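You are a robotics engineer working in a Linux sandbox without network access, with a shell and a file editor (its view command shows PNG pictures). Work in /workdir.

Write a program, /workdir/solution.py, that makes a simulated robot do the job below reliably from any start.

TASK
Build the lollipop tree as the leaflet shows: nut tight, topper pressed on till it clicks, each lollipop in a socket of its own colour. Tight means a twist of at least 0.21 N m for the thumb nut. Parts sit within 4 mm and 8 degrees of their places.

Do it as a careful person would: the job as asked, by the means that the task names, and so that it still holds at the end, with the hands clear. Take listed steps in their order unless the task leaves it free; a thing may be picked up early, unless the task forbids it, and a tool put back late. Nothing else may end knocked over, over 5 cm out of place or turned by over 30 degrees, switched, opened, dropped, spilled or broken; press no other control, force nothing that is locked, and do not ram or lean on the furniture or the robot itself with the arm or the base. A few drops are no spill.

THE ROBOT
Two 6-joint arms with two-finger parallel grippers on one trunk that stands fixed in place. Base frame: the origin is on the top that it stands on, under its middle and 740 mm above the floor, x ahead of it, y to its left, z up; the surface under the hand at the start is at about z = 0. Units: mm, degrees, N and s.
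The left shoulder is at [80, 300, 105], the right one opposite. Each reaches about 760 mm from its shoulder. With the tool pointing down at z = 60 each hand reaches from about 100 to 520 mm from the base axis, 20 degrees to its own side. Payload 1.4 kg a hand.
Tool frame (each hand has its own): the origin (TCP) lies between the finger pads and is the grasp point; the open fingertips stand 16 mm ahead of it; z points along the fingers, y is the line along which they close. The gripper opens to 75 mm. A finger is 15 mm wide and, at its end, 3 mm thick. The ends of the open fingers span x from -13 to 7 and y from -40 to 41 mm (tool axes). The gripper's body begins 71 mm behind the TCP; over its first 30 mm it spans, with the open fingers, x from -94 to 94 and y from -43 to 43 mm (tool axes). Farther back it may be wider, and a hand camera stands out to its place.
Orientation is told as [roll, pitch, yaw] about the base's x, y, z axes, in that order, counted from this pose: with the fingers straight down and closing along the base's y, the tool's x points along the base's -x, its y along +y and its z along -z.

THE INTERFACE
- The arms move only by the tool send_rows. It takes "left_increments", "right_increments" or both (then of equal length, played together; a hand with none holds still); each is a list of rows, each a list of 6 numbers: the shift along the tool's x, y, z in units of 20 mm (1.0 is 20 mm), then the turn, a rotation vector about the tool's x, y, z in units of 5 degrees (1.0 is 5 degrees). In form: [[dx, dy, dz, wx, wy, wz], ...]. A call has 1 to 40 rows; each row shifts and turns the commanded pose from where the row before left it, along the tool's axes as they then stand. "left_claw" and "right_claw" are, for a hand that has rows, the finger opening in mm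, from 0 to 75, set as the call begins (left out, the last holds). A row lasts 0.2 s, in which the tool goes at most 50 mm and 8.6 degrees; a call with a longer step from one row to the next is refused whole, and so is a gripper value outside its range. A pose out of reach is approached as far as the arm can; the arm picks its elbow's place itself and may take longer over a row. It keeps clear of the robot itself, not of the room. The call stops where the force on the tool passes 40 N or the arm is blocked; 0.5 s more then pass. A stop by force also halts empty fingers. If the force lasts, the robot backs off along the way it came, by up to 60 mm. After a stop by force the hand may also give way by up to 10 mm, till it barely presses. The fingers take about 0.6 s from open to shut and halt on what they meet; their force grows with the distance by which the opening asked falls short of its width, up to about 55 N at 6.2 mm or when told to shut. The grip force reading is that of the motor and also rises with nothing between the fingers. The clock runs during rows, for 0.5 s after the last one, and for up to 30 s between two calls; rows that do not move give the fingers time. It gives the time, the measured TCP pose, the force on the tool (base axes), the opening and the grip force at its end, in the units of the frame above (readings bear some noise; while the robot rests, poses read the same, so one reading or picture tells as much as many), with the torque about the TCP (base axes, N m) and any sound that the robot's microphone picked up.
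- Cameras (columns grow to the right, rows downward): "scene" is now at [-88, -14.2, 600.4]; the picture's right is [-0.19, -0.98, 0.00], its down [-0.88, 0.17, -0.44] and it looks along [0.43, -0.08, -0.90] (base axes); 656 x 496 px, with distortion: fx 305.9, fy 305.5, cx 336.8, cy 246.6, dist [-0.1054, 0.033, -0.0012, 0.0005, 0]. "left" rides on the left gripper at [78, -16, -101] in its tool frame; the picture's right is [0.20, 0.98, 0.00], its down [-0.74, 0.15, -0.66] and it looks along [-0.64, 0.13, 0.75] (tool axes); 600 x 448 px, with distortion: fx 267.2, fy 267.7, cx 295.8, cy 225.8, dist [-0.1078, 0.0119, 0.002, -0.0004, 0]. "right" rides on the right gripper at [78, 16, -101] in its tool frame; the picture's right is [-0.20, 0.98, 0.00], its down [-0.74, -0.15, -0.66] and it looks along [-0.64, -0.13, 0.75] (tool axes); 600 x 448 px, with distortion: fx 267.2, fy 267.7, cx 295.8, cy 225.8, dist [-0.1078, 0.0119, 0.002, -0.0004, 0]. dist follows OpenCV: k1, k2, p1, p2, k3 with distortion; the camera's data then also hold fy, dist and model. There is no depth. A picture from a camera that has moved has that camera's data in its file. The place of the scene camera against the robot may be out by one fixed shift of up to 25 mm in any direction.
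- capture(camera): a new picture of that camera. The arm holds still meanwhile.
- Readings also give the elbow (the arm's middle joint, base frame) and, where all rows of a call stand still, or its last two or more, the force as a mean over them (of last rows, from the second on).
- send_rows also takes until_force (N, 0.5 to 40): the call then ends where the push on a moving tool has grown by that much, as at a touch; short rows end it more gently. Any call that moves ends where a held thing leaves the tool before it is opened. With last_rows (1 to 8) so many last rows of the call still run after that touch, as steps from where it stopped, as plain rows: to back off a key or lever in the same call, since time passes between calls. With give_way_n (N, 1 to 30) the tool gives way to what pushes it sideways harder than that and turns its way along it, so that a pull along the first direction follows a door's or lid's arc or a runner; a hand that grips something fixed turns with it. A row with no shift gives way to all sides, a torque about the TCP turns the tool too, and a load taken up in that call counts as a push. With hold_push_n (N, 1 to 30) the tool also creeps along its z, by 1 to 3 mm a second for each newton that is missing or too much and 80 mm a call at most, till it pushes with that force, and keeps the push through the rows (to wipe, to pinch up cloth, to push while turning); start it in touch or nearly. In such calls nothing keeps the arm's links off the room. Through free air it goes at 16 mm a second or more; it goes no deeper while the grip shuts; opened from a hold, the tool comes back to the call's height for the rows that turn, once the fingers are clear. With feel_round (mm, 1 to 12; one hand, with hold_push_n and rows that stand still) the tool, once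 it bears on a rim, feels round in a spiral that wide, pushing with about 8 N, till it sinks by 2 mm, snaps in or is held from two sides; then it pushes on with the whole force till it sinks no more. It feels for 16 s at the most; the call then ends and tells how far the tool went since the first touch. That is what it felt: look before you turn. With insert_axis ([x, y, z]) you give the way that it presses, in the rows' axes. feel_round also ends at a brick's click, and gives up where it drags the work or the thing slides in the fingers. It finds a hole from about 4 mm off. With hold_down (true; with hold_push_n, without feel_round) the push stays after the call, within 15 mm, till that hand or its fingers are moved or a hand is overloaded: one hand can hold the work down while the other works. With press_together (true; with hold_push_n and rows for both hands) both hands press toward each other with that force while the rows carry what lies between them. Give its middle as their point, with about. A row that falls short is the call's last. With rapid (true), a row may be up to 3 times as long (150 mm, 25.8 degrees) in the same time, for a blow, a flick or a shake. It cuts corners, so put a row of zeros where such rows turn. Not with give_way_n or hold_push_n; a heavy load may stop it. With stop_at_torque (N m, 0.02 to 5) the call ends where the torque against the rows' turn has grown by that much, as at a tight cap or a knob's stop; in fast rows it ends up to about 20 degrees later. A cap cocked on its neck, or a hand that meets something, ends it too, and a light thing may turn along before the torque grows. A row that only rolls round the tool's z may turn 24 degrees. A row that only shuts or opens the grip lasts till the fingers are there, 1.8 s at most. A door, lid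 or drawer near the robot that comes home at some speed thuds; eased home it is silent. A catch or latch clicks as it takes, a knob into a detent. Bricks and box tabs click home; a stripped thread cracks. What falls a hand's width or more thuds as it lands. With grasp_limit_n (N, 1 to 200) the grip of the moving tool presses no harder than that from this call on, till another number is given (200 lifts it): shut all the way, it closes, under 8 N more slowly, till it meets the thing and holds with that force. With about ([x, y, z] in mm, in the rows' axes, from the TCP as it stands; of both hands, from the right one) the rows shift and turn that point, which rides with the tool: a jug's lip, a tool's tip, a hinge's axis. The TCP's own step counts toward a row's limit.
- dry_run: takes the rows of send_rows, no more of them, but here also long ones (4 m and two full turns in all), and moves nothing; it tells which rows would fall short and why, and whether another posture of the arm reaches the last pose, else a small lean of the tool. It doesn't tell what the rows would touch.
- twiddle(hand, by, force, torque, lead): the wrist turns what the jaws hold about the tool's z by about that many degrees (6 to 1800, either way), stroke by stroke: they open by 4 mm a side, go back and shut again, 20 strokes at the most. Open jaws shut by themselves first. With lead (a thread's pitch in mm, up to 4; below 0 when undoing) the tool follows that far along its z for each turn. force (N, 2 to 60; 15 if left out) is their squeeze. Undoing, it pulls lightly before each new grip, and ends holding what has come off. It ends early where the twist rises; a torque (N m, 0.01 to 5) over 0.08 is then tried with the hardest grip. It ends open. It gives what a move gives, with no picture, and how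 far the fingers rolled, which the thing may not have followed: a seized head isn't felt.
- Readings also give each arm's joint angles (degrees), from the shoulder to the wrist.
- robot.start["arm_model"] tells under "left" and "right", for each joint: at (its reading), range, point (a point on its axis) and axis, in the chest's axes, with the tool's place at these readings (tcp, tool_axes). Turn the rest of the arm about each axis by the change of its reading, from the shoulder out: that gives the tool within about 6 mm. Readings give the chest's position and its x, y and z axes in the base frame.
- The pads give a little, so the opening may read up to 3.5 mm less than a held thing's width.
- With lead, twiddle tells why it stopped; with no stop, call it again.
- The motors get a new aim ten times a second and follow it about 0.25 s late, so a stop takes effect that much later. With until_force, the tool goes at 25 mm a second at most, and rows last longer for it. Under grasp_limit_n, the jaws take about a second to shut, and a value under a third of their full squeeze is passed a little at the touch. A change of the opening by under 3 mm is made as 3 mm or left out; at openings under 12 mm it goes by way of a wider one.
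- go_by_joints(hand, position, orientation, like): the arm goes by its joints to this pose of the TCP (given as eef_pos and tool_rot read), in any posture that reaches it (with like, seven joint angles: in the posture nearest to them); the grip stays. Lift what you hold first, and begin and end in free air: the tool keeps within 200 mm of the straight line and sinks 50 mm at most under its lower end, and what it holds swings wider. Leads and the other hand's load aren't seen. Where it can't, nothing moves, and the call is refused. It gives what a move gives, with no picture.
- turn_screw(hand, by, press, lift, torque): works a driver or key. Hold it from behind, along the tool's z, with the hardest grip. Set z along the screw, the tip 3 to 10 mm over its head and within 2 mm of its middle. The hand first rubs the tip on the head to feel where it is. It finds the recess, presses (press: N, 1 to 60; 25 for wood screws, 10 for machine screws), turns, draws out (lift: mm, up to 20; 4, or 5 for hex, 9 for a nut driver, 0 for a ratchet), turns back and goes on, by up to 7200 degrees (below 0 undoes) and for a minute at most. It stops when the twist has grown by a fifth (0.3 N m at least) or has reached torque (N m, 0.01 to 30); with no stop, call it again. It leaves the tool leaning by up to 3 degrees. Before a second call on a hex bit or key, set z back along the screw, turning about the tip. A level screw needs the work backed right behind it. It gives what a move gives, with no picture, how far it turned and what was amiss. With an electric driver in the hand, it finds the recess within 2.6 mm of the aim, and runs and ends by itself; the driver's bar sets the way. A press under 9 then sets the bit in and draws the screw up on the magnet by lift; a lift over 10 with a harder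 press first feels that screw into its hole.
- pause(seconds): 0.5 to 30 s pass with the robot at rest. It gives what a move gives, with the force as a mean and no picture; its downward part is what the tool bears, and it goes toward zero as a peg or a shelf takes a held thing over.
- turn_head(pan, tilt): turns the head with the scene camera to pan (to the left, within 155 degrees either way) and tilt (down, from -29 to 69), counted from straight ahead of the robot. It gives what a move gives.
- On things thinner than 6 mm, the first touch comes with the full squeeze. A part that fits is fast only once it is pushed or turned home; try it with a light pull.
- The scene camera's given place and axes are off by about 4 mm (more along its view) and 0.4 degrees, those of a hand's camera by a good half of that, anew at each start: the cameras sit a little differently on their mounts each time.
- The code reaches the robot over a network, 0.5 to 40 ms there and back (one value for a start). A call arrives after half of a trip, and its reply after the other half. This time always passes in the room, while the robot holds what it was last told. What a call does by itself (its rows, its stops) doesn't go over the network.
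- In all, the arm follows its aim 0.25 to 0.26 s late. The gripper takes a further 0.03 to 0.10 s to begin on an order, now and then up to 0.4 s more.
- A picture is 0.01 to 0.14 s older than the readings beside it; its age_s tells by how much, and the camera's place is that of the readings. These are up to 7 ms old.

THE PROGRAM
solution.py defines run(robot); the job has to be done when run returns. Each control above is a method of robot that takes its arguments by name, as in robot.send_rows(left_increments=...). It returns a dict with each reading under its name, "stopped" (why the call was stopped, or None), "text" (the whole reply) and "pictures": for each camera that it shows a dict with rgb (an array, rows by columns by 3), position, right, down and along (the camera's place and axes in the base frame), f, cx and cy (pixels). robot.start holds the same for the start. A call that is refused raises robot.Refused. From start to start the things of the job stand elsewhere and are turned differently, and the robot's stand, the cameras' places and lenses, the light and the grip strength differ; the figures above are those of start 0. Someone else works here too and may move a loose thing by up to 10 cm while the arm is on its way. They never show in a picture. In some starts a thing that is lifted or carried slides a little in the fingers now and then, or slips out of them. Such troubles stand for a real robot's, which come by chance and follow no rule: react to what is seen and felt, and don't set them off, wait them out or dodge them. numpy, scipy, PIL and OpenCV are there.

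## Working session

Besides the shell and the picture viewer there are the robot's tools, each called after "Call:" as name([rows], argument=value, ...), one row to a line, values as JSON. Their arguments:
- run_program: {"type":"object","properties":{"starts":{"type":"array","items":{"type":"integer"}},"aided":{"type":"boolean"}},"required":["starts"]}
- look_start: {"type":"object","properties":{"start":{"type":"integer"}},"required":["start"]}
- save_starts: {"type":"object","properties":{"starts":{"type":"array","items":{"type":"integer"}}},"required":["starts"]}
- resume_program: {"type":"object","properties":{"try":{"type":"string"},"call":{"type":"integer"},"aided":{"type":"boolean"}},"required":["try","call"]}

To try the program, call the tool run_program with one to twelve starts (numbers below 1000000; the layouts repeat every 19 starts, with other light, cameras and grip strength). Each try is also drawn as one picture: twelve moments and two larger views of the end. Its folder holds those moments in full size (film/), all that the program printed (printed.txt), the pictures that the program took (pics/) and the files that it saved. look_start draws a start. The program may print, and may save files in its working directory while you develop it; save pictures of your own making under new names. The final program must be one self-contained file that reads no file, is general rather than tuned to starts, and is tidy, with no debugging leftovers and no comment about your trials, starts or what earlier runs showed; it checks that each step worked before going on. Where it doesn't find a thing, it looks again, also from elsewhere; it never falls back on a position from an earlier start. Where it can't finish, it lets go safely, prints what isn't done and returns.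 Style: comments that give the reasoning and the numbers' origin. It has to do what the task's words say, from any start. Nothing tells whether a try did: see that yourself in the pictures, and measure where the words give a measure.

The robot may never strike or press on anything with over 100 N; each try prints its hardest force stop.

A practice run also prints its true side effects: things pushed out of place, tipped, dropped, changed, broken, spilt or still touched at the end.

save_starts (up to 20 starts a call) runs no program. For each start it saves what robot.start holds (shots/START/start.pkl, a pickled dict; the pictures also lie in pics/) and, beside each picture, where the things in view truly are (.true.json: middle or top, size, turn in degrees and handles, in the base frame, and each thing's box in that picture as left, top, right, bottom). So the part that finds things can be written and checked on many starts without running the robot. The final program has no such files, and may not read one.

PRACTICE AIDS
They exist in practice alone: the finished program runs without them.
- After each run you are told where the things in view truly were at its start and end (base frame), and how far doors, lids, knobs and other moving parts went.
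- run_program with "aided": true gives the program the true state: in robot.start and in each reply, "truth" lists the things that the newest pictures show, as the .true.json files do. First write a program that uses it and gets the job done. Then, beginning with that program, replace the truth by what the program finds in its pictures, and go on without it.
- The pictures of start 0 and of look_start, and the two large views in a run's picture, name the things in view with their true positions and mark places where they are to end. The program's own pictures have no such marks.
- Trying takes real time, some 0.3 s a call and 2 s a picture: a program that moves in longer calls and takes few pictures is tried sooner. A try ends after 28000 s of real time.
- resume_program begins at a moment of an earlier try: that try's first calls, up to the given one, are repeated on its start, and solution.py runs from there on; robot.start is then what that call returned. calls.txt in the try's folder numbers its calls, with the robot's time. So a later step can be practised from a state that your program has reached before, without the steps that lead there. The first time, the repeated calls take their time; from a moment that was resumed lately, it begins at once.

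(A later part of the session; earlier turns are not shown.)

```bash
cd /workdir; cat src/75_planning.py src/80_handling.py
```

```text
# ----------------------------------------------------------------------------------------------
# Choosing how to hold a thing
# ----------------------------------------------------------------------------------------------

TURNS = turn(2, np.arange(0, 360, 10.0))
FLIP = turn(0, 180)
LEAST_GAP = 1.5  # the hand's balls are that much too large in places
HOVER = 62  # from this height a thing is looked at, and to this it is lifted: it clears a rack's hole
LIFTS = np.array([0, 18, 40, HOVER])
TILTS = (-30, -20, -12, 12, 20, 26, 32)  # upright, the hand's body would be over the hole, in the post's way
BODY, STICK = 0, -1  # the solids by which a thing may be taken


def hold(thing, slant):
    """A thing's pose in the tool frame, with its axis slanting by this angle from the fingers to the camera."""
    if thing.kind in STALKED:  # a lollipop's head lies 13 mm over the table, and the tips stay 3.5 mm over it
        return shift((-2.5, 0, 6 if thing.kind == "lollipop" else 3)) @ turn(1, slant)
    # The tips reach 13 mm down a sleeve, and to 2.5 mm over the table or the tier's disc.
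    floor = max(HEIGHTS[thing.kind] - 13, 6 if "tier" in thing.kind else 2.5)
    tilt = np.radians(180 - slant)
    return shift((-1, 0, 10)) @ turn(1, slant) @ shift(-(floor + 5.5 * np.cos(tilt) + 4 * abs(np.sin(tilt))) * Z)


def holds(thing):
    """The holds in which a thing can be fitted, and what each costs (as mm of gap).

    A stick has to point to the camera's side, to be seen, and the nearer it lies to the fingers'
    line, the less of its tip's place is lost when the ball turns in the pads. The steepest holds
    on a ring serve for one that has fallen over.
    """
    if thing.kind in STALKED:
        slants = np.array([48, 53, 58, 64, 71])
        return np.array([hold(thing, slant) for slant in slants]), np.abs(slants - 54) / 6
    tilts = np.array(TILTS + (-52, -42, 42, 52) * (thing.kind in RINGS))
    return np.array([hold(thing, 180 - tilt) for tilt in tilts]), np.abs(tilts) / 12 + 5 * (np.abs(tilts) > 40)


def stances(thing):
    """The thing's pose, with a round one's x turned downward; a ring also end for end."""
    if "tier" in thing.kind:
        return thing.pose[None]
    pose = frame(thing.place, thing.axis, X if abs(thing.axis[2]) > 0.9 else -Z)
    return np.array([pose, end_for_end(thing.at(pose))] if thing.kind in RINGS else [pose])


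def end_for_end(thing):
    return thing.pose @ shift(HEIGHTS[thing.kind] * Z) @ FLIP


def handles(thing):
    return (BODY, STICK) if thing.kind == "lollipop" else (BODY,)


def racked(thing):
    return thing.kind == "lollipop" and thing.axis[2] < -0.85


def approaches(grasps, out):
    """For any array of grasp poses, the poses by which the hand comes to each and leaves it."""
    return shift(LIFTS[:, None] * out[..., None, :]) @ grasps[..., None, :, :]


def rest_of(thing, part):
    """What the fingers have to miss on the thing that they take by this part."""
    solids = thing.solids[:STICK] if part == STICK else thing.solids[1 if thing.kind in STALKED else 2:]
    return [Thing("rest", solids, thing.pose)] if solids else []


def fitting_grasps(thing, poses):
    """For any array of a thing's poses, the tool's in each hold and at each turn about its axis."""
    return poses[..., None, None, :, :] @ TURNS @ inverse(holds(thing)[0])[:, None]


def any_grasps(thing, part):
    """All the ways to take a thing that will do for laying it down elsewhere."""
    pose = stances(thing)[0]
    if part == STICK:  # the tips reach 4 mm past it
        held = np.array([shift((-1, 0, 11.5)) @ turn(1, slant) @ shift(-along * Z)
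                         for slant in (-130, -110, -90, -70, -50, 50, 70, 90, 110, 130) for along in (33, 44, 55, 66)])
        return (pose @ TURNS @ inverse(held)[:, None]).reshape(-1, 4, 4)
    grasps = [fitting_grasps(thing, pose)]
    if racked(thing):
        grasps.append(pose @ TURNS @ inverse(np.array([hold(thing, slant) for slant in (-70, -50, -25, 0, 25)]))[:, None])
    elif thing.kind in STALKED:  # a ball is the same from all sides; a finger that leans sideways can't reach as deep
        held = np.array([shift((0, 0, 3.5 * (roll != 0))) @ hold(thing, 180 - tilt) @ turn(0, roll)
                         for tilt in range(-60, 46, 15) for roll in (-24, -12, 0, 12, 24)])
        grasps.append(shift(thing.place) @ turn(2, bearing(thing.axis)) @ TURNS @ inverse(held)[:, None])
    return np.concatenate(grasps).reshape(-1, 4, 4)


def askew(thing, grasps, part):
    """What grasps cost whose pads don't bear squarely on the band round a lying ball."""
    if thing.kind not in STALKED or racked(thing):
        return 0
    return 20 * np.abs(grasps[..., 2, 1]) + 6 * np.abs(grasps[..., :3, 1] @ thing.axis) + 7 * (part == STICK)


class Goal:
    """Where a thing belongs: its pose on a part of the tree, and from what height over that it begins.

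    A part on the post may be let go a little early, to slide the rest, where the post's top would
    meet the hand. mark is the solid on the same part by which a stalk's end is lined up.
    """

    def __init__(self, thing, parent, pose, start, slides=(0,), mark=None):
        self.thing, self.parent, self.pose, self.start, self.slides, self.mark = thing, parent, pose, start, slides, mark

    @property
    def seat(self):
        return self.parent.pose @ self.pose

    @property
    def out(self):
        return self.seat[:3, 2] * (-1 if self.thing.kind in STALKED else 1)

    def at(self, height):
        return shift(np.asarray(height, float)[..., None] * self.out) @ self.seat

    def height_of(self, thing):
        return (thing.place - self.seat[:3, 3]) @ self.out

    def rate(self, space, held, turns=TURNS):
        """For each hold and each turn about the thing's axis, a score (-99 if it won't do) and the slide."""
        scores, slides = np.full((len(held), len(turns)), -99.0), np.zeros((len(held), len(turns)))
        for slide in self.slides:
            heights = np.linspace(slide, self.start + 8, 2 + int((self.start + 8 - slide) / 22))
            gaps = space.way_gap(self.at(heights) @ (turns @ inverse(held)[:, None])[:, :, None], scores < 0)
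            score = np.where(gaps > LEAST_GAP, np.minimum(gaps, 12) + (40 - slide) / 5, -99)
            slides[score > scores], scores = slide, np.maximum(score, scores)
        return scores, slides


# ----------------------------------------------------------------------------------------------
# Taking things and putting them down
# ----------------------------------------------------------------------------------------------

class Handling(Workplace):
    """The workplace, with the means to move what lies loose on it."""

    def __init__(self, robot):
        super().__init__(robot)
        self.play = 12  # the fingers open at least this much wider than the thing
        self.failed = []  # grasps that came to nothing
        self.searched = None  # the place round which things were last looked for

    def clearances(self, arm, thing, grasps, part, play, wanted=True):
        """For any array of grasps, the least gap round the hand and the way by which it lifts the thing.

        That way is straight up, or else back along the fingers; from a rack it is along the stick.
        """
        others, balls = self.known([thing]), load_balls(thing)
        space, obstacles = Space(arm, others + rest_of(thing, part), width_of(thing, part) + play), Obstacles(others)
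        touching = min(0, obstacles.gap(balls[None, :, :3], balls[:, 3])[0]) - 1.5
        gaps, outs = np.full(grasps.shape[:-2], -99.0), np.zeros(grasps.shape[:-2] + (3,))
        for out in [-thing.axis] if racked(thing) else [Z, -grasps[..., :3, 2]]:
            out = np.broadcast_to(out, outs.shape)
            gap = space.way_gap(approaches(grasps, out), wanted & (gaps < 3) & (out[..., 2] > 0.3))
            for lift in LIFTS[1:]:
                good = gap > 0
                gap[good] -= 99 * (obstacles.gap(balls[:, :3] + lift * out[good][:, None], balls[:, 3]) < touching)
            outs[gap > gaps], gaps = out[gap > gaps], np.maximum(gap, gaps)
        return gaps, outs

    def grasp_scores(self, arm, thing, grasps, part, wanted=True):
        """A score for each grasp: by how clear the hand is, and how unlike it is to those that failed."""
        gaps, outs = self.clearances(arm, thing, grasps, part, self.play, wanted)
        scores = np.where(gaps > LEAST_GAP, 2 * np.minimum(gaps, 6), -99) - askew(thing, grasps, part) - 2 * (outs[..., 2] < 1)
        for failed in self.failed:
            alike = np.exp(2 * (np.sum(grasps[..., :3, :3] * failed[:3, :3], (-1, -2)) - 3))  # 1/e at 40 degrees
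            scores -= 12 * alike * (norm(grasps[..., :3, 3] - failed[:3, 3]) < 25)
        return scores

    def fitting_scores(self, goal, more=()):
        """For each arm, how well the goal is reached in each hold and turn of the grasp."""
        held, costs = holds(goal.thing)
        rated = []
        for arm in self.arms:
            scores = goal.rate(Space(arm, self.known() + list(more), width_of(goal.thing) + 10), held)[0]
            if "tier" in goal.thing.kind:  # its hole fits the post in two ways
                scores = np.maximum(scores, np.roll(scores, len(TURNS) // 2, 1))
            else:  # any turn will do; the fewer are clear, the less the hold may differ from the one meant
                scarce = np.array([0, 30, 12, 4, 1, 0])[np.minimum((scores > 0).sum(1), 5)]
                scores = (scores.max(1) - scarce)[:, None] + np.zeros(len(TURNS))
            rated.append(scores - costs[:, None])
        return rated

    def best_grasp(self, things, rated):
        """Arm, thing and pose of the best grasp from which one of the things can be fitted; or None."""
        best, plan = -40, None
        for thing, (arm, fitting) in product(things, zip(self.arms, rated)):
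            grasps = fitting_grasps(thing, stances(thing))
            scores = self.grasp_scores(arm, thing, grasps, BODY, fitting > -40) + fitting
            if scores.max() > best:
                best, plan = scores.max(), (arm, thing, grasps[np.unravel_index(scores.argmax(), scores.shape)])
        return plan

    def free_spots(self, thing, rated, n=1500):
        """Poses in which a thing could lie clear of all others, and what each is worth as its next place."""
        places = self.rng.uniform([70, -520, 0], [520, 520, 0], (n, 3))
        poses = shift(places) @ turn(2, self.rng.uniform(0, 360, n)) @ laid_flat(thing.at(turn(1, 90 * (thing.kind in STALKED))))
        balls = load_balls(thing.at(np.eye(4)))
        middles = carry(poses, balls[:, :3])
        room = Obstacles(self.known([thing])).gap(middles, balls[:, 3])
        poses = poses[(room > 18) & self.on_table(middles, 50).all(1)][:250]
        # A place where no arm can take it for fitting is worth the more, the nearer it is to both.
        worth = -20 - np.max([norm(poses[:, :3, 3] - arm.foot) for arm in self.arms], 0) / 10
        turns = slice(18, 19) if thing.kind in STALKED else slice(0, None, 3)  # a lying stick is taken from above
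        if rated is None:  # it will wait there while the tree grows
            worth -= np.maximum(0, 220 - norm(poses[:, :3, 3] - self.tree[0].place)) / 2
        for arm, fitting in zip(self.arms, rated or []):
            space = Space(arm, self.known([thing]), width_of(thing) + 24)
            gaps = space.way_gap(approaches(fitting_grasps(thing, poses)[:, :, turns], Z), fitting[:, turns] > -40)
            # Two holds that will do leave some room for it to roll.
            scores = np.sort(np.where(gaps > 4, 2 * np.minimum(gaps, 6) + fitting[:, turns], -99).reshape(len(poses), -1))
            worth = np.maximum(worth, (2 * scores[:, -1] + np.maximum(scores[:, -2], 0)) / 3)
        cramped = np.max([np.maximum(0, 200 - norm(poses[:, :3, 3] - t.place)) for t in self.room if t.kind == "trunk"], 0)
        return poses, worth - cramped / 12 - norm(poses[:, :3, 3] - thing.place) / 100

    def laying_plan(self, arm, thing, width, held, spots):
        """For each way that a thing is held (tool poses in its frame) and each spot, the tool's pose and a score."""
        space = Space(arm, self.known([thing]), width + 10)
        if thing.kind in STALKED:  # it may lie on any side: the one that keeps the hand off the table and upright
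            rolls = turn(2, np.arange(0, 360, 3.0))
            tools = spots[0] @ rolls[:, None] @ held
            lowest = (carry(tools, space.hand[:, :3])[..., 2] - space.hand[:, 3]).min(-1)
            held = rolls[(np.minimum(lowest, 3) - 10 * tools[..., 2, 2]).argmax(0)] @ held
        poses = spots @ held[:, None]
        gaps = space.way_gap(approaches(poses, Z))
        return poses, np.where(gaps > 0, 2 * np.minimum(gaps, 6), -999)

    def best_shift(self, thing, rated):
        """Score, arm and grasp for laying a thing where it is better taken, with the spots and their worth."""
        spots, worth = self.free_spots(thing, rated)
        best, plan = -300, None
        for arm, part in product(self.arms if len(spots) else [], handles(thing)):
            grasps = any_grasps(thing, part)
            scores = self.grasp_scores(arm, thing, grasps, part)
            good = np.argsort(-scores - self.rng.uniform(0, 3, len(scores)))[:16]
            good = good[scores[good] > -40]
            near = np.argsort(-np.where(norm(spots[:, :3, 3] - arm.foot) < 480, worth, -999))[:50]
            if len(good):
                laying = self.laying_plan(arm, thing, width_of(thing, part), inverse(thing.pose) @ grasps[good], spots[near])[1]
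                total = scores[good] + (laying + worth[near]).max(1)
                if total.max() > best:
                    best, plan = total.max(), ((arm, thing, grasps[good[total.argmax()]], part), spots, worth)
        return best, plan

    def reach(self, arm, pose):
        """Takes a hand to the pose from which it goes straight into a tight place, and comes back to."""
        self.park(but=arm)
        self.travel(arm, arm.joints(pose))
        arm.way_back = pose, arm.width + 10 if arm.load else arm.opening

    def finds_as_known(self, thing, view):
        """Places a thing anew by a close view. If it or a neighbour has gone, it looks for them instead."""
        fit = refit(thing, [view], self.known([thing]), (6, 3, 1.2))
        sure, pose = belief(thing, fit), fit.pose
        if thing.kind in STALKED and sure < 0.6 and not rests(thing):
            sure, pose = surest([(sure, pose), fit_stalk(thing, [view], self.known([thing]))])
        log("seen", thing.name, sure, pose[:3, 3] - thing.place)
        # A neighbour that has gone from its place may now lie under the fingers.
        fresh = self.searched is not None and norm(self.searched - thing.place) < 5
        neighbours = [t for t in self.things if t is not thing and t.kind != "leaflet" and norm(t.place - thing.place) < 220]
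        lost = [t for t in neighbours if not fresh and self.gone(t, [view])] + [thing] * int(sure < 0.4)
        self.searched = thing.place if lost else None
        if lost:
            log("lost", [t.name for t in lost])
            self.things = [t for t in self.things if t not in lost]
            self.search(lost[-1].place * [1, 1, 0])
        else:
            thing.pose = pose
        return not lost

    def pick(self, arm, thing, grasp, part=BODY):
        """Takes a thing and lifts it; tells whether it did."""
        width, before = width_of(thing, part), thing.pose
        rooms = [(play, *self.clearances(arm, thing, grasp[None], part, play)) for play in (26, 20, self.play)]
        play, _, (out,) = max(rooms, key=lambda room: min(room[0] / 2, room[1][0] + 4))
        if abs(arm.opening - width - play) > 1:
            arm.claw(width + play)
        self.failed.append(grasp)
        self.reach(arm, shift(HOVER * out) @ grasp)
        if not self.finds_as_known(thing, snap(arm)):
            return False
        after = thing.pose if "tier" in thing.kind else frame(thing.place, thing.axis, before[:3, 0])
        grasp = after @ inverse(before) @ grasp
        if norm(grasp[:3, 3] - self.failed[-1][:3, 3]) > 3 and self.clearances(arm, thing, grasp[None], part, play)[0][0] < 0:
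            return False
        arm.way_back = shift(HOVER * out) @ grasp, arm.opening
        there = not arm.line(shift(7 * out) @ grasp) and arm.settle(grasp, (0, 0, 8))
        if there:
            arm.claw(0)
        log("shut", there, part, out, arm.opening, step_of(inverse(grasp) @ arm.pose), arm.force)
        self.things.remove(thing)
        if not there or not -4.5 < arm.opening - width < 3:
            arm.back_out()
            self.search(thing.place * [1, 1, 0])
            return False
        load = thing.at(inverse(arm.pose) @ thing.pose)
        if part == BODY:  # the fingers have drawn it to their middle
            load.pose = shift(-middle_of(load) * Y) @ load.pose
        if thing.kind in RINGS and load.axis[2] > 0:
            load.pose = end_for_end(load)
        arm.load, arm.width = load, width
        self.failed.pop()
        arm.back_out()
        return True

    def measure_load(self, arm, views):
        """Finds how the held thing sits in the fingers; tells how sure that is."""
        held, others = arm.held, self.things + self.tree
        if held.kind in STALKED:
            sure, pose = fit_stalk(held, views, others + [arm.as_seen()], arm.pose[:3, 1])
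        else:
            if held.kind == "nut":  # over the white tier its wall mirrors that, and only its face looks like brass
                held.solids = [rod((HEIGHTS["nut"] - 0.6) * Z, HEIGHTS["nut"] * Z, width_of(held) / 2, "brass")]
            fit = Fit(held, views, (2, 1, 2, 2, 4, 3), (4, 2, 1), others, arm.pose)
            sure, pose = belief(held, fit), fit.pose
        log("held", sure, (inverse(arm.pose) @ pose - arm.load.pose)[:3, 3], step_of(inverse(arm.pose) @ pose @ inverse(arm.load.pose))[3:], arm.opening)
        if sure > 0.3:
            arm.load.pose = inverse(arm.pose) @ pose
        return sure

    def lay_down(self, arm, spots, worth):
        """Lays the held thing at the best of the spots; from a little higher if the fingers would meet the table."""
        thing = arm.held
        for drop in (0.5, 6, 15) if len(spots) else ():
            poses, scores = self.laying_plan(arm, thing, arm.width, inverse(arm.load.pose)[None], shift(drop * Z) @ spots)
            if scores.max() > 0:
                break
        else:
            raise Trouble(f"there is no room to lay the {thing.name} down")
        pose = poses[0, (scores[0] + worth).argmax()]
        self.reach(arm, shift(HOVER * Z) @ pose)
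        arm.line(shift(7 * Z) @ pose, 8)
        arm.settle(pose, middle_of(arm.load), 1.0)
        thing.pose, arm.load = laid_flat(arm.held), None
        self.things.append(thing)
        arm.back_out()
        log("laid", self.things[-1].place, drop)

    def shift_aside(self, things, rated):
        """Lays one of the things where it is better taken; tells whether there was a grasp for that.

        If need be, it makes do with less room round the fingers and less distance from the robot itself.
        """
        usual = self.room, self.play
        tight = trunk([arm.foot for arm in self.arms], 2) + [t for t in self.room if t.kind != "trunk"], 7
        for self.room, self.play in usual, tight:
            try:
                _, plan = max([self.best_shift(thing, rated) for thing in things] + [(-999, None)], key=lambda plan: plan[0])
                taken = plan and self.pick(*plan[0])
            finally:
                self.room, self.play = usual
            if taken:
                self.lay_down(plan[0][0], *plan[1:])
            if plan:
                return True
        return False

    def walled_in(self):
        """The lollipops, and the topper, that no hand could take once the tree is up."""
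        crown = Thing("crown", [rod(40 * Z, 145 * Z, 108), rod(145 * Z, 215 * Z, 80)], self.tree[0].pose)
        near = [thing for thing in self.things if thing.kind in STALKED and norm(thing.place - crown.place) < 260]
        self.room.append(crown)
        walled = [thing for thing in near if all(self.grasp_scores(arm, thing, any_grasps(thing, part), part).max() < -20
                                                 for arm, part in product(self.arms, handles(thing)))]
        self.room.remove(crown)
        return walled

    def fetch(self, goal):
        """Gets the goal's part into a hand, held so that it can be fitted; gives that arm."""
        rated = self.fitting_scores(goal)
        if max(scores.max() for scores in rated) < -40:
            raise Trouble(f"no hand can reach the place of the {goal.thing.name}")
        for _ in range(8):
            things = [thing for thing in self.things if thing.name == goal.thing.name]
            plan = self.best_grasp(things, rated)
            if not things:
                self.search()
                if not any(thing.name == goal.thing.name for thing in self.things):
                    break
            elif plan:
                if self.pick(*plan):
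                    return plan[0]
            elif not self.shift_aside(things, rated):
                neighbours = [t for t in self.things if t not in things and t.kind not in ("rack", "leaflet")
                              and any(norm(t.place - thing.place) < 130 for thing in things)]
                if not self.shift_aside(neighbours, None):
                    break
        raise Trouble(f"the {goal.thing.name} couldn't be found or taken")
```

```bash
cd /workdir; cat src/85_building.py
```

```text
# ----------------------------------------------------------------------------------------------
# Looking at the tree
# ----------------------------------------------------------------------------------------------

class Watching(Handling):
    """The workplace, with the means to measure the tree and what is held over it."""

    @property
    def tiers(self):
        return [thing for thing in self.tree if "tier" in thing.kind]

    def hands(self):
        """The arms and their loads, as things that hide others."""
        return [arm.as_seen() for arm in self.arms] + [arm.held for arm in self.arms if arm.load]

    def move_tree(self, motion):
        for thing in self.tree:
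            thing.pose = motion @ thing.pose

    def measure_post(self):
        """Finds the post's place and turn from straight above, where its chamfer shows grey on red."""
        thing = self.tree[0]
        views = self.look_at(thing.place + CHAMFER * Z, 2, (120, 160), (82, 90))
        if not views:
            raise Trouble("no arm can look down the post")
        yaws, scores = np.arange(0, 180, 3.0), 0
        spots = [(a * x, b * y, CHAMFER + 1) for x, y in ((6.5, 0), (6.5, 3), (0, 7), (3, 7)) for a in (-1, 1) for b in (-1, 1)]
        for view in views:
            red = likeness(tint(view.colours(carry(shift(thing.place) @ turn(2, yaws), spots))), "red")
            scores = scores + red[:, 8:].sum(1) - red[:, :8].sum(1)
        rough = shift(thing.place) @ turn(2, yaws[ndimage.gaussian_filter1d(scores, 3, mode="wrap").argmax()])
        fits = [Fit(Thing("chamfer", thing.solids[3:], rough), [view], (2, 2, 0.1, 0.1, 0.1, 10), (2.5, 1.2, 0.8)) for view in views]
        steps = [step_of(inverse(rough) @ fit.pose) for fit in fits if fit.quality > 0.5]
        if not steps:
            raise Trouble("the post's turn can't be made out")
        self.move_tree(rough @ pose_of(np.median(steps, 0) * [1, 1, 0, 0, 0, 1]) @ inverse(thing.pose))
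        log("post", thing.place, bearing(thing.pose[:3, 0]), np.array(steps)[:, 5])

    def measure_tree(self):
        """Finds anew how the tree stands: its base is loose, and the tiers have some play on the post."""
        guide = (self.tiers or self.tree)[0]
        views = self.look_at(guide.place + 45 * Z, 2, (180, 250), (40, 70))
        fit = refit(guide, views, self.known([guide]))
        found = guide.at(fit.pose)
        if belief(guide, fit) < 0.4:
            self.park()
            views.append(self.head.look(bearing(guide.place)))
            found = find_large(guide, views, self.known(self.tree), norm((GRID - guide.place)[..., :2]) < 130)
        if not found:
            raise Trouble("the tree isn't in sight")
        log("tree", belief(guide, fit), step_of(inverse(guide.pose) @ found.pose))
        self.move_tree(laid_flat(found) @ inverse(laid_flat(guide)))
        for thing in self.tiers:
            fit = Fit(thing, views, (2, 2, 1, 0.5, 0.5, 3), (4, 2, 1.2), self.known([thing]))
            log("tier", belief(thing, fit), step_of(inverse(thing.pose) @ fit.pose))
            if belief(thing, fit) > 0.3:
                thing.pose = fit.pose
        if not self.tiers:
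            self.measure_post()

    def watch(self, arm, goal):
        """Puts the free hand's camera where it sees the held stalk from the side; gives that arm, or None."""
        other, end = self.arms[arm is self.arms[0]], end_of(arm.held)
        seated = arm.as_thing(arm.joints(goal.seat @ inverse(arm.load.pose)))
        q, eyes = self.viewpoints(other, [arm.held.place, end - 40 * goal.out], (130, 280), (5, 70), [seated, arm.held])
        blocking = Obstacles(self.things + self.tree + [arm.as_seen()])
        shown = sum(~blocking.hide(eyes, end + goal.out * up) * worth for up, worth in ((-6, 0.4), (12, 0.4), (32, 0.2)))
        # The holding hand's own camera can't tell how the stalk swings about the line of the grip.
        scores = shown * np.abs(unit(eyes - end) @ arm.pose[:3, 1]) * np.sqrt(150 / norm(eyes - end))
        for k in np.argsort(-scores)[:3]:
            try:
                if scores[k] > 0.15:
                    self.travel(other, q[k])
                    log("watch", len(q), scores[k], eyes[k] - end)
                    return other
            except Trouble:
                continue
        log("watch", len(q), "none")
        return None

    def views_of(self, goal, arms):
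        """New views by these arms (None: the head), each shifted till the goal's mark is where it shows it.

        What is measured in them is then free of the cameras' own errors, which reach a millimetre or two.
        """
        views = [snap(arm) if arm else self.head.look(bearing(goal.parent.place)) for arm in arms]
        tier, mark, beliefs = goal.parent, Thing("mark", [goal.mark], goal.parent.pose), []
        others = [thing for thing in self.tree if thing is not tier] + self.hands()
        for view in views:
            whole = Fit(tier, [view], (2, 2, 1, 0.3, 0.3, 1), (4, 2), others)
            close = Fit(mark.at(whole.pose), [view], (1, 1, 1, 0.1, 0.1, 0.1), (2, 1), others + [tier])
            off, ray = middle_of(mark.at(close.pose)) - middle_of(mark), unit(middle_of(mark) - view.eye)
            beliefs.append(max(belief(tier, whole), belief(mark, close) - 0.3))
            log(" view", belief(tier, whole), close.quality, off - ray * (off @ ray))
            if beliefs[-1] > 0.25:
                view.pose = shift(ray * (off @ ray) - off) @ view.pose
        if max(beliefs) < 0.25:
            raise Trouble("the tree isn't where it was")
        return views

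    def sits(self, goal, views):
        """Whether the views show a part in its seat; None if they don't show the seat."""
        thing = goal.thing.at(goal.seat)
        if thing.kind in STALKED:  # its ball can't stay there unless the stalk is home
            thing = Thing("ball", thing.solids[:1], thing.pose)
        others = [other for other in self.tree if other.name != goal.thing.name or norm(other.place - thing.place) > 10]
        fit = Fit(thing, views, (3, 3, 3, 1, 1, 3), (5, 2.5, 1.2), others + self.hands())
        log("sits", goal.thing.name, fit.count.sum(), belief(thing, fit), step_of(inverse(goal.seat) @ fit.pose))
        if fit.count.sum() < 20:
            return None
        return bool(belief(thing, fit) > 0.3 and -7 < goal.height_of(thing.at(fit.pose)) < 4)


# ----------------------------------------------------------------------------------------------
# Building the tree
# ----------------------------------------------------------------------------------------------

TIGHT = 0.36  # N m beyond the free nut's drag: well over the 0.21 asked, and half of what turns the base


class Builder(Watching):
    """The leaflet's steps."""

    def bring(self, arm, goal):
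        """Holds the part over its place, turned about its axis as suits the hold; gives the slide."""
        turns = turn(2, np.arange(0, 360, 180 if "tier" in goal.thing.kind else 5))
        space = Space(arm, self.known(), width_of(goal.thing) + 10)
        scores, slides = (a[0] for a in goal.rate(space, arm.load.pose[None], turns))
        if scores.max() < 0:
            raise Trouble(f"the {goal.thing.name} sits badly in the fingers")
        if goal.mark:  # the hand's camera should see the stalk and its place
            eyes = (goal.at(goal.start) @ turns @ inverse(arm.load.pose) @ arm.last_view.mount)[:, :3, 3]
            end = end_of(arm.load.at(goal.at(goal.start)))
            scores = scores + sum(2.5 * ~Obstacles(self.tree).hide(eyes, end + up * goal.out) for up in (0, 25))
        # Good turns to either side leave room to twist; chance makes a second try differ from the first.
        best = (scores + 0.1 * ndimage.gaussian_filter1d(np.maximum(scores, 0), 4, mode="wrap")
                + self.rng.uniform(0, 0.5, len(turns))).argmax()
        goal.pose = goal.pose @ turns[best]
        log("bring", goal.thing.name, arm.name, scores[best], slides[best], angle(arm.load.axis, Z))
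        self.reach(arm, goal.at(goal.start + 8) @ inverse(arm.load.pose))
        return slides[best]

    def line_up(self, arm, goal):
        """Puts the held part's end just over its place; tells whether the hold, as now known, allows that."""
        space = Space(arm, self.known(), width_of(goal.thing) + 6)
        if goal.rate(space, arm.load.pose[None], TURNS[:1])[0].max() < 0:
            return False
        arm.settle(goal.at(goal.start) @ inverse(arm.load.pose), end_of(arm.load), 0.4)
        arm.way_back = goal.at(goal.start + 8) @ inverse(arm.load.pose), width_of(goal.thing) + 10
        return True

    def lower(self, arm, goal, height, twist):
        """Lowers the held part to this height over its seat, and tells whether it got there.

        Where it catches, the arm's softness leaves it bearing with a few newtons. It is then twisted
        and circled: turning takes away the friction that keeps it from centring.
        """
        phase = np.linspace(0, 360, 17)
        for radius in (0, 1.5, 3, 4.5):
            aside = shift(radius * heading(phase) * np.minimum(1, np.minimum(phase, 360 - phase) / 60)[:, None])
            poses = goal.at(height) @ aside @ turn(2, twist * np.sin(np.radians(phase))) @ inverse(arm.load.pose)
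            if arm.follow(poses) if radius else arm.line(poses[0], 5):
                return False
            log("lower", height, radius, step_of(inverse(goal.at(height)) @ arm.held.pose), arm.force)
            if goal.height_of(arm.held) < height + 3.5:
                return True
        return False

    def leave(self, arm, goal):
        """Lets the part go in its seat and lifts the hand off it."""
        arm.load = None
        self.tree.append(goal.thing.at(goal.seat))
        arm.back_out()

    def slip_on(self, goal):
        """Puts a sleeve, a tier or the nut onto the post."""
        arm = self.fetch(goal)
        twist = 6 if "tier" in goal.thing.kind else 20  # a tier has only the play of its hole on the post
        for _ in range(3):
            slide = self.bring(arm, goal)
            views = [snap(arm), self.head.look(bearing(goal.parent.place))]
            self.measure_load(arm, views[:1])
            guide = (self.tiers or self.tree)[0]
            fit = refit(guide, views, self.known([guide]) + self.hands(), (4, 2))
            log("guide", fit.count.sum(), belief(guide, fit), (fit.pose - guide.pose)[:3, 3])
            if fit.count.sum() > 30 and (belief(guide, fit) < 0.2 or norm((fit.pose - guide.pose)[:2, 3]) > 5):
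                raise Trouble("the tree isn't where it was")
            # It goes 9 mm past each edge that it can catch on: the stud's tip, then the post's chamfer.
            heights = sorted({max(slide, z - goal.seat[2, 3]) for z in (STUD_TOP - 9, CHAMFER - 9, 0)}, reverse=True)
            if self.line_up(arm, goal) and all(self.lower(arm, goal, height, twist) for height in heights):
                self.leave(arm, goal)
                return [snap(arm)]
            arm.back_out()
        raise Trouble(f"the {goal.thing.name} doesn't go onto the post")

    def plant(self, goal):
        """Puts a lollipop into its socket, or the topper onto the stud."""
        arm = self.fetch(goal)
        self.measure_load(arm, [snap(arm)])
        for _ in range(3):
            self.bring(arm, goal)
            watchers = arm, self.watch(arm, goal)

            def miss():
                """How far the stalk is off its place's middle, at the height of its end or of the mouth."""
                if self.measure_load(arm, self.views_of(goal, watchers)) < 0.3:
                    return np.inf
                off = norm(carry(inverse(goal.seat), [end_of(arm.held)])[0, :2])
                log(" off", carry(inverse(goal.seat), [end_of(arm.held)])[0, :2], goal.height_of(arm.held))
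                dump(self, "over", arm, goal, watchers)
                return off

            ready = miss() < 30 and self.line_up(arm, goal)
            for _ in range(2):
                if not ready or miss() < 0.8:
                    break
                ready = self.line_up(arm, goal)
            stages = [(goal.start - 12, 0), (-1, 0)] if goal.thing.kind == "lollipop" else [(0, 15)]
            # A stick beside its socket would be 8 mm off.
            if ready and all(self.lower(arm, goal, *stage) for stage in stages) and miss() < 4 and goal.height_of(arm.held) < 7:
                self.leave(arm, goal)
                return self.views_of(goal, watchers)
            arm.back_out()
        raise Trouble(f"the {goal.thing.name} doesn't go into its place")

    def screw_plan(self, goal):
        """The arm, the nut's pose in its hand, and the first and last turn of the longest clear stroke."""
        plans, held = [], np.array([hold(goal.thing, 180 - tilt) for tilt in TILTS])
        ways = goal.at([0, 8, goal.start]) @ (TURNS @ inverse(held)[:, None])[:, :, None]
        for arm in self.arms:
            gaps = Space(arm, self.known([self.tree[-1]]), width_of(goal.thing) + 10).way_gap(ways)
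            q = arm.joints(ways[:, :, 0])
            for k, first in product(range(len(held)), range(len(TURNS))):
                n = 0
                while n < 17 and gaps[k, first - n] > 4 and np.abs(q[k, first - n] - q[k, first]).max() <= 15 * n:
                    n += 1
                plans.append((n, arm, held[k], 10.0 * first, 10.0 * (first - n + 1)))
        n, *plan = max(plans, key=lambda plan: plan[0])
        log("screw", n, plan[0].name, angle(plan[1][:3, 2], Z))
        if n < 4:
            raise Trouble("no hand has room to turn the nut")
        return plan

    def tighten(self, arm, grip, first, last, drag):
        """One stroke in small steps, with the twist read at rest after each; tells whether the nut is tight.

        The twist grows by 0.025 N m a degree once the nut bears. Where it stays high without growing,
        the base or the fingers are slipping, and more turning would gain nothing.
        """
        a, twist, high = first, 0, 0
        while a > last and twist < TIGHT and high < 5:
            a = max(last, a - (12 if twist < 0.1 and a < first else 4))
            arm.follow([grip(a)] * 3)
            twist = arm.torque[2] - drag
            high = high + 1 if twist > 0.26 else 0
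            log("  twist", a, twist, arm.opening)
        return twist >= TIGHT or high == 5

    def screw(self, goal):
        """Runs the nut down its thread, stroke by stroke, and tightens it."""
        thing = self.tree[-1]
        arm, held, first, last = self.screw_plan(goal)
        opening, drags = width_of(thing) + 10, [0.05]

        def grip(a):
            return goal.at(goal.height_of(thing)) @ turn(2, a) @ inverse(held)

        arm.claw(opening)
        self.reach(arm, goal.at(goal.start) @ turn(2, first) @ inverse(held))
        arm.line(grip(first))
        for _ in range(int(3 * 360 * (THREAD_TOP - goal.seat[2, 3]) / PITCH / (first - last))):  # thrice what it takes
            arm.settle(grip(first), held[:3, 3], 0.8)
            fit = Fit(thing, [snap(arm)], (1, 1, 2, 0.2, 0.2, 1), (3, 2, 1))
            if fit.quality > 0.4:
                thing.pose = goal.at(goal.height_of(thing.at(fit.pose)))
            arm.claw(0)
            log("stroke", fit.quality, goal.height_of(thing), arm.opening, np.median(drags))
            if abs(arm.opening - width_of(thing)) > 4:
                raise Trouble("the fingers missed the nut")
            tight = False
            if goal.height_of(thing) > 2.5:
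                arm.follow([grip(a) for a in np.linspace(first, last, int((first - last) / 7) + 2)] + [grip(last)] * 2)
                drags.append(arm.torque[2])
            else:
                tight = self.tighten(arm, grip, first, last, np.median(drags))
            arm.line(arm.pose)
            arm.claw(opening)
            here = first - (first + 20 - bearing((inverse(goal.seat) @ arm.pose @ held)[:3, 0])) % 360 + 20
            arm.follow([grip(a) for a in np.linspace(here, first, int(abs(first - here) / 7) + 2)])
            if tight:
                arm.back_out()
                thing.pose = goal.seat
                return
            thing.pose = goal.at(max(0, goal.height_of(thing) - PITCH * (first - last) / 360))
        raise Trouble("the nut doesn't come tight")

    def press_plan(self, thing):
        """The arm and the grasp on the topper's ball in which pressing it down bends the wrist least."""
        held = np.array([hold(thing, slant) for slant in range(-30, 51, 5)])
        grasps, plans = (thing.pose @ TURNS @ inverse(held)[:, None]).reshape(-1, 4, 4), []
        for arm in self.arms:
            space = Space(arm, self.known([thing]), width_of(thing) + self.play)
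            gaps, q = space.way_gap(shift([-8 * Z, 0 * Z, 40 * Z]) @ grasps[:, None]), arm.joints(grasps)
            lead = arm.lead(q, -30 * Z, thing.place)
            costs = np.where((gaps > 4) & (spare(q + lead) > 0), norm(lead * LEVERS), np.inf)
            plans.append((costs.min(), arm, grasps[costs.argmin()]))
        cost, arm, grasp = min(plans, key=lambda plan: plan[0])
        if np.isinf(cost):
            raise Trouble("no hand can press on the topper")
        return arm, grasp

    def press_topper(self):
        """Takes the topper from above and presses it down, harder by steps, till it clicks."""
        thing = self.tree[-1]
        arm, grasp = self.press_plan(thing)
        middle = carry(inverse(grasp), [thing.place])[0]
        arm.claw(width_of(thing) + self.play)
        self.reach(arm, shift(40 * Z) @ grasp)
        arm.line(grasp)
        arm.settle(grasp, middle)
        arm.claw(0)
        if abs(arm.opening - width_of(thing)) > 4:
            raise Trouble("the fingers missed the topper")
        rest, height, fast = arm.aim, arm.pose[2, 3], False
        for force in range(9, 37, 3):  # push fits take up to 30 N, and the robot stops at 40
            stopped = arm.press(rest, -force * Z, middle)
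            log("press", force, stopped, arm.force, arm.pose[2, 3] - height, arm.reply.get("heard"))
            if stopped:
                raise Trouble("the arm gave up pressing the topper")
            if fast:  # this step more has seated it fully
                break
            fast = "heard" in arm.reply["text"]
        if not fast:  # it may have clicked before; if so, a light pull won't lift it
            arm.press(rest, 3 * Z, middle)
            fast = arm.pose[2, 3] < height + 2
        arm.press(rest, 0 * Z, middle)
        arm.back_out()
        if not fast:
            raise Trouble("the topper didn't click")

    def socket_goals(self, tier):
        """The goals of a tier's lollipops, in an order in which none is walled in by the others."""
        goals, order = [], []
        for socket in tier.solids[2:]:
            thing = lollipop(socket.colour)
            pose = socket.pose @ shift(Z * (SOCKET_LENGTH / 2 - SOCKET_DEPTH + length_of(thing))) @ FLIP
            goals.append(Goal(thing, tier, pose, SOCKET_DEPTH + 4, mark=socket))
        while goals:  # the one that is easiest to reach with all the others in place comes last
            ease = [np.maximum(self.fitting_scores(goal, [g.thing.at(g.seat) for g in goals if g is not goal]), 0).sum()
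                    for goal in goals]
            order.insert(0, goals.pop(np.argmax(ease)))
        return order
```

```bash
cd /workdir; cat src/90_job.py
```

```text
# ----------------------------------------------------------------------------------------------
# The job
# ----------------------------------------------------------------------------------------------

class Job(Builder):
    """The steps in the leaflet's order, each checked, and tried again where it failed."""

    TRIES = 5

    def __init__(self, robot):
        super().__init__(robot)
        self.undone = ["the sleeves and tiers", "the nut", "the topper", "the lower lollipops", "the upper lollipops"]

    def free_hands(self):
        """Backs both hands out and lays down what they hold."""
        for arm in self.arms:
            arm.back_out()
        for arm in self.arms:
            if arm.load:
                self.lay_down(arm, *self.free_spots(arm.held, None))

    def recover(self):
        """Gets back to empty hands, and to knowing where the tree and the loose parts are."""
        near = min((arm.pose[:3, 3] for arm in self.arms), key=lambda place: place[2]) * [1, 1, 0]
        self.free_hands()
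        self.measure_tree()
        if self.missing():
            self.search(near)

    def attempt(self, step, *arguments):
        failed = False
        for _ in range(self.TRIES):
            try:
                if failed:
                    self.recover()
                return step(*arguments)
            except (Trouble, ValueError) as trouble:  # the second is a fit that had nothing to go by
                print(f"Trying again: {trouble}.")
                log("TROUBLE", trouble, [(f.name, f.lineno) for f in _tb.extract_tb(trouble.__traceback__)][1:])
                failed, reason = True, str(trouble)
        raise Trouble(reason)

    def confirm(self, goal, views):
        """Whether a part sits in its seat; where these views don't show that, it looks from elsewhere."""
        return views and self.sits(goal, views) or self.sits(goal, self.look_at(goal.seat[:3, 3], 2, (170, 240), (20, 60)))

    def fit(self, goal):
        """Gets a part into its seat, and sees that it is there."""
        views = (self.plant if goal.thing.kind in STALKED else self.slip_on)(goal)
        # The short sleeve is red on red and can't be seen; the height of the tier on it tells.
        if goal.thing.kind != "short sleeve" and self.confirm(goal, views) is False:
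            self.tree.pop()
            raise Trouble(f"the {goal.thing.name} isn't in its seat")
        ck(self, goal.thing.kind.replace(" ", ""))

    def make_room(self):
        """Lays aside what would be out of reach later."""
        for _ in range(8):
            if not self.shift_aside(self.walled_in(), None):
                break

    def stack(self):
        """The sleeves and the tiers."""
        self.attempt(self.make_room)
        self.attempt(self.measure_post)
        z = HEIGHTS["base"]
        for thing in sleeve("short sleeve"), tier("large tier"), sleeve("long sleeve"), tier("small tier"):
            self.attempt(self.fit, Goal(thing, self.tree[0], shift(z * Z), STUD_TOP + 5 - z, (0, 12, 25, 40)))
            z += HEIGHTS[thing.kind]

    def fasten(self):
        """The nut."""
        self.attempt(self.fit, Goal(nut(), self.tree[0], shift(THREAD_TOP * Z), STUD_TOP + 4 - THREAD_TOP, (0, 12)))
        self.attempt(self.screw, Goal(nut(), self.tree[0], shift(STACK_TOP * Z), STUD_TOP + 8 - STACK_TOP))
        self.attempt(self.measure_tree)
        ck(self, "tight")

    def crown(self):
        """The topper. Its place is given on the upper tier, which the cameras can see, and lined up by the nut."""
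        upper, thing = self.tiers[1], topper()
        hub = HEIGHTS[upper.kind]
        pose = shift(Z * (hub + STUD_TOP - STACK_TOP - TOPPER_DEPTH + length_of(thing))) @ FLIP
        mark = rod(Z * hub, Z * (hub + HEIGHTS["nut"]), width_of(nut()) / 2, "brass")
        goal = Goal(thing, upper, pose, TOPPER_DEPTH + 4, mark=mark)

        def set_and_press():
            if self.tree[-1].kind == "topper" and self.confirm(goal, []) is False:  # a failed press took it off
                self.tree.pop()
            if self.tree[-1].kind != "topper":
                self.fit(goal)
            self.press_topper()

        self.attempt(set_and_press)
        self.attempt(self.measure_tree)
        ck(self, "pressed")

    def empty_sockets(self, goals):
        """Those of the goals whose seats are empty when the tree is looked at from round about."""
        self.measure_tree()
        views = self.look_at(self.tiers[1].place, 3, (200, 260), (30, 65))
        empty = [goal for goal in goals if self.sits(goal, views) is False and self.confirm(goal, []) is False]
        self.tree = [thing for thing in self.tree if all(norm(thing.place - goal.seat[:3, 3]) > 10 for goal in empty)]
        return empty

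    def fill(self, tier):
        """A tier's lollipops; gives the goals that are left. One that fails doesn't hold up the others."""
        goals = left = self.socket_goals(tier)
        for _ in range(2):
            for goal in left:
                try:
                    self.attempt(self.fit, goal)
                except Trouble as trouble:
                    print(f"Leaving it for now: {trouble}.")
                    self.attempt(self.recover)
            left = self.attempt(self.empty_sockets, goals)
            if not left:
                break
        return left

    def build(self):
        for tries_left in (2, 1, 0):
            try:
                self.survey()
                break
            except Trouble:
                if not tries_left:
                    raise
        if self.missing():
            self.search()
        ck(self, "survey")
        for step in self.stack, self.fasten, self.crown:
            step()
            self.undone.pop(0)
        for thing in self.tiers:
            left = self.fill(thing)
            self.undone.pop(0)
            self.undone += [f"a {goal.thing.name} in the {thing.name}" for goal in left]

    def finish(self):
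        """Lets go of everything and takes the hands clear, as far as that can be done."""
        for step in self.free_hands, self.park:
            try:
                step()
            except Trouble as trouble:
                print(f"While clearing the hands: {trouble}.")
        print("Not done: " + "; ".join(self.undone) if self.undone else "The tree is built.")


def main(robot):
    job = Job(robot)
    try:
        job.build()
    except Trouble as trouble:
        print(f"Giving up: {trouble}.")
    finally:
        job.finish()
```

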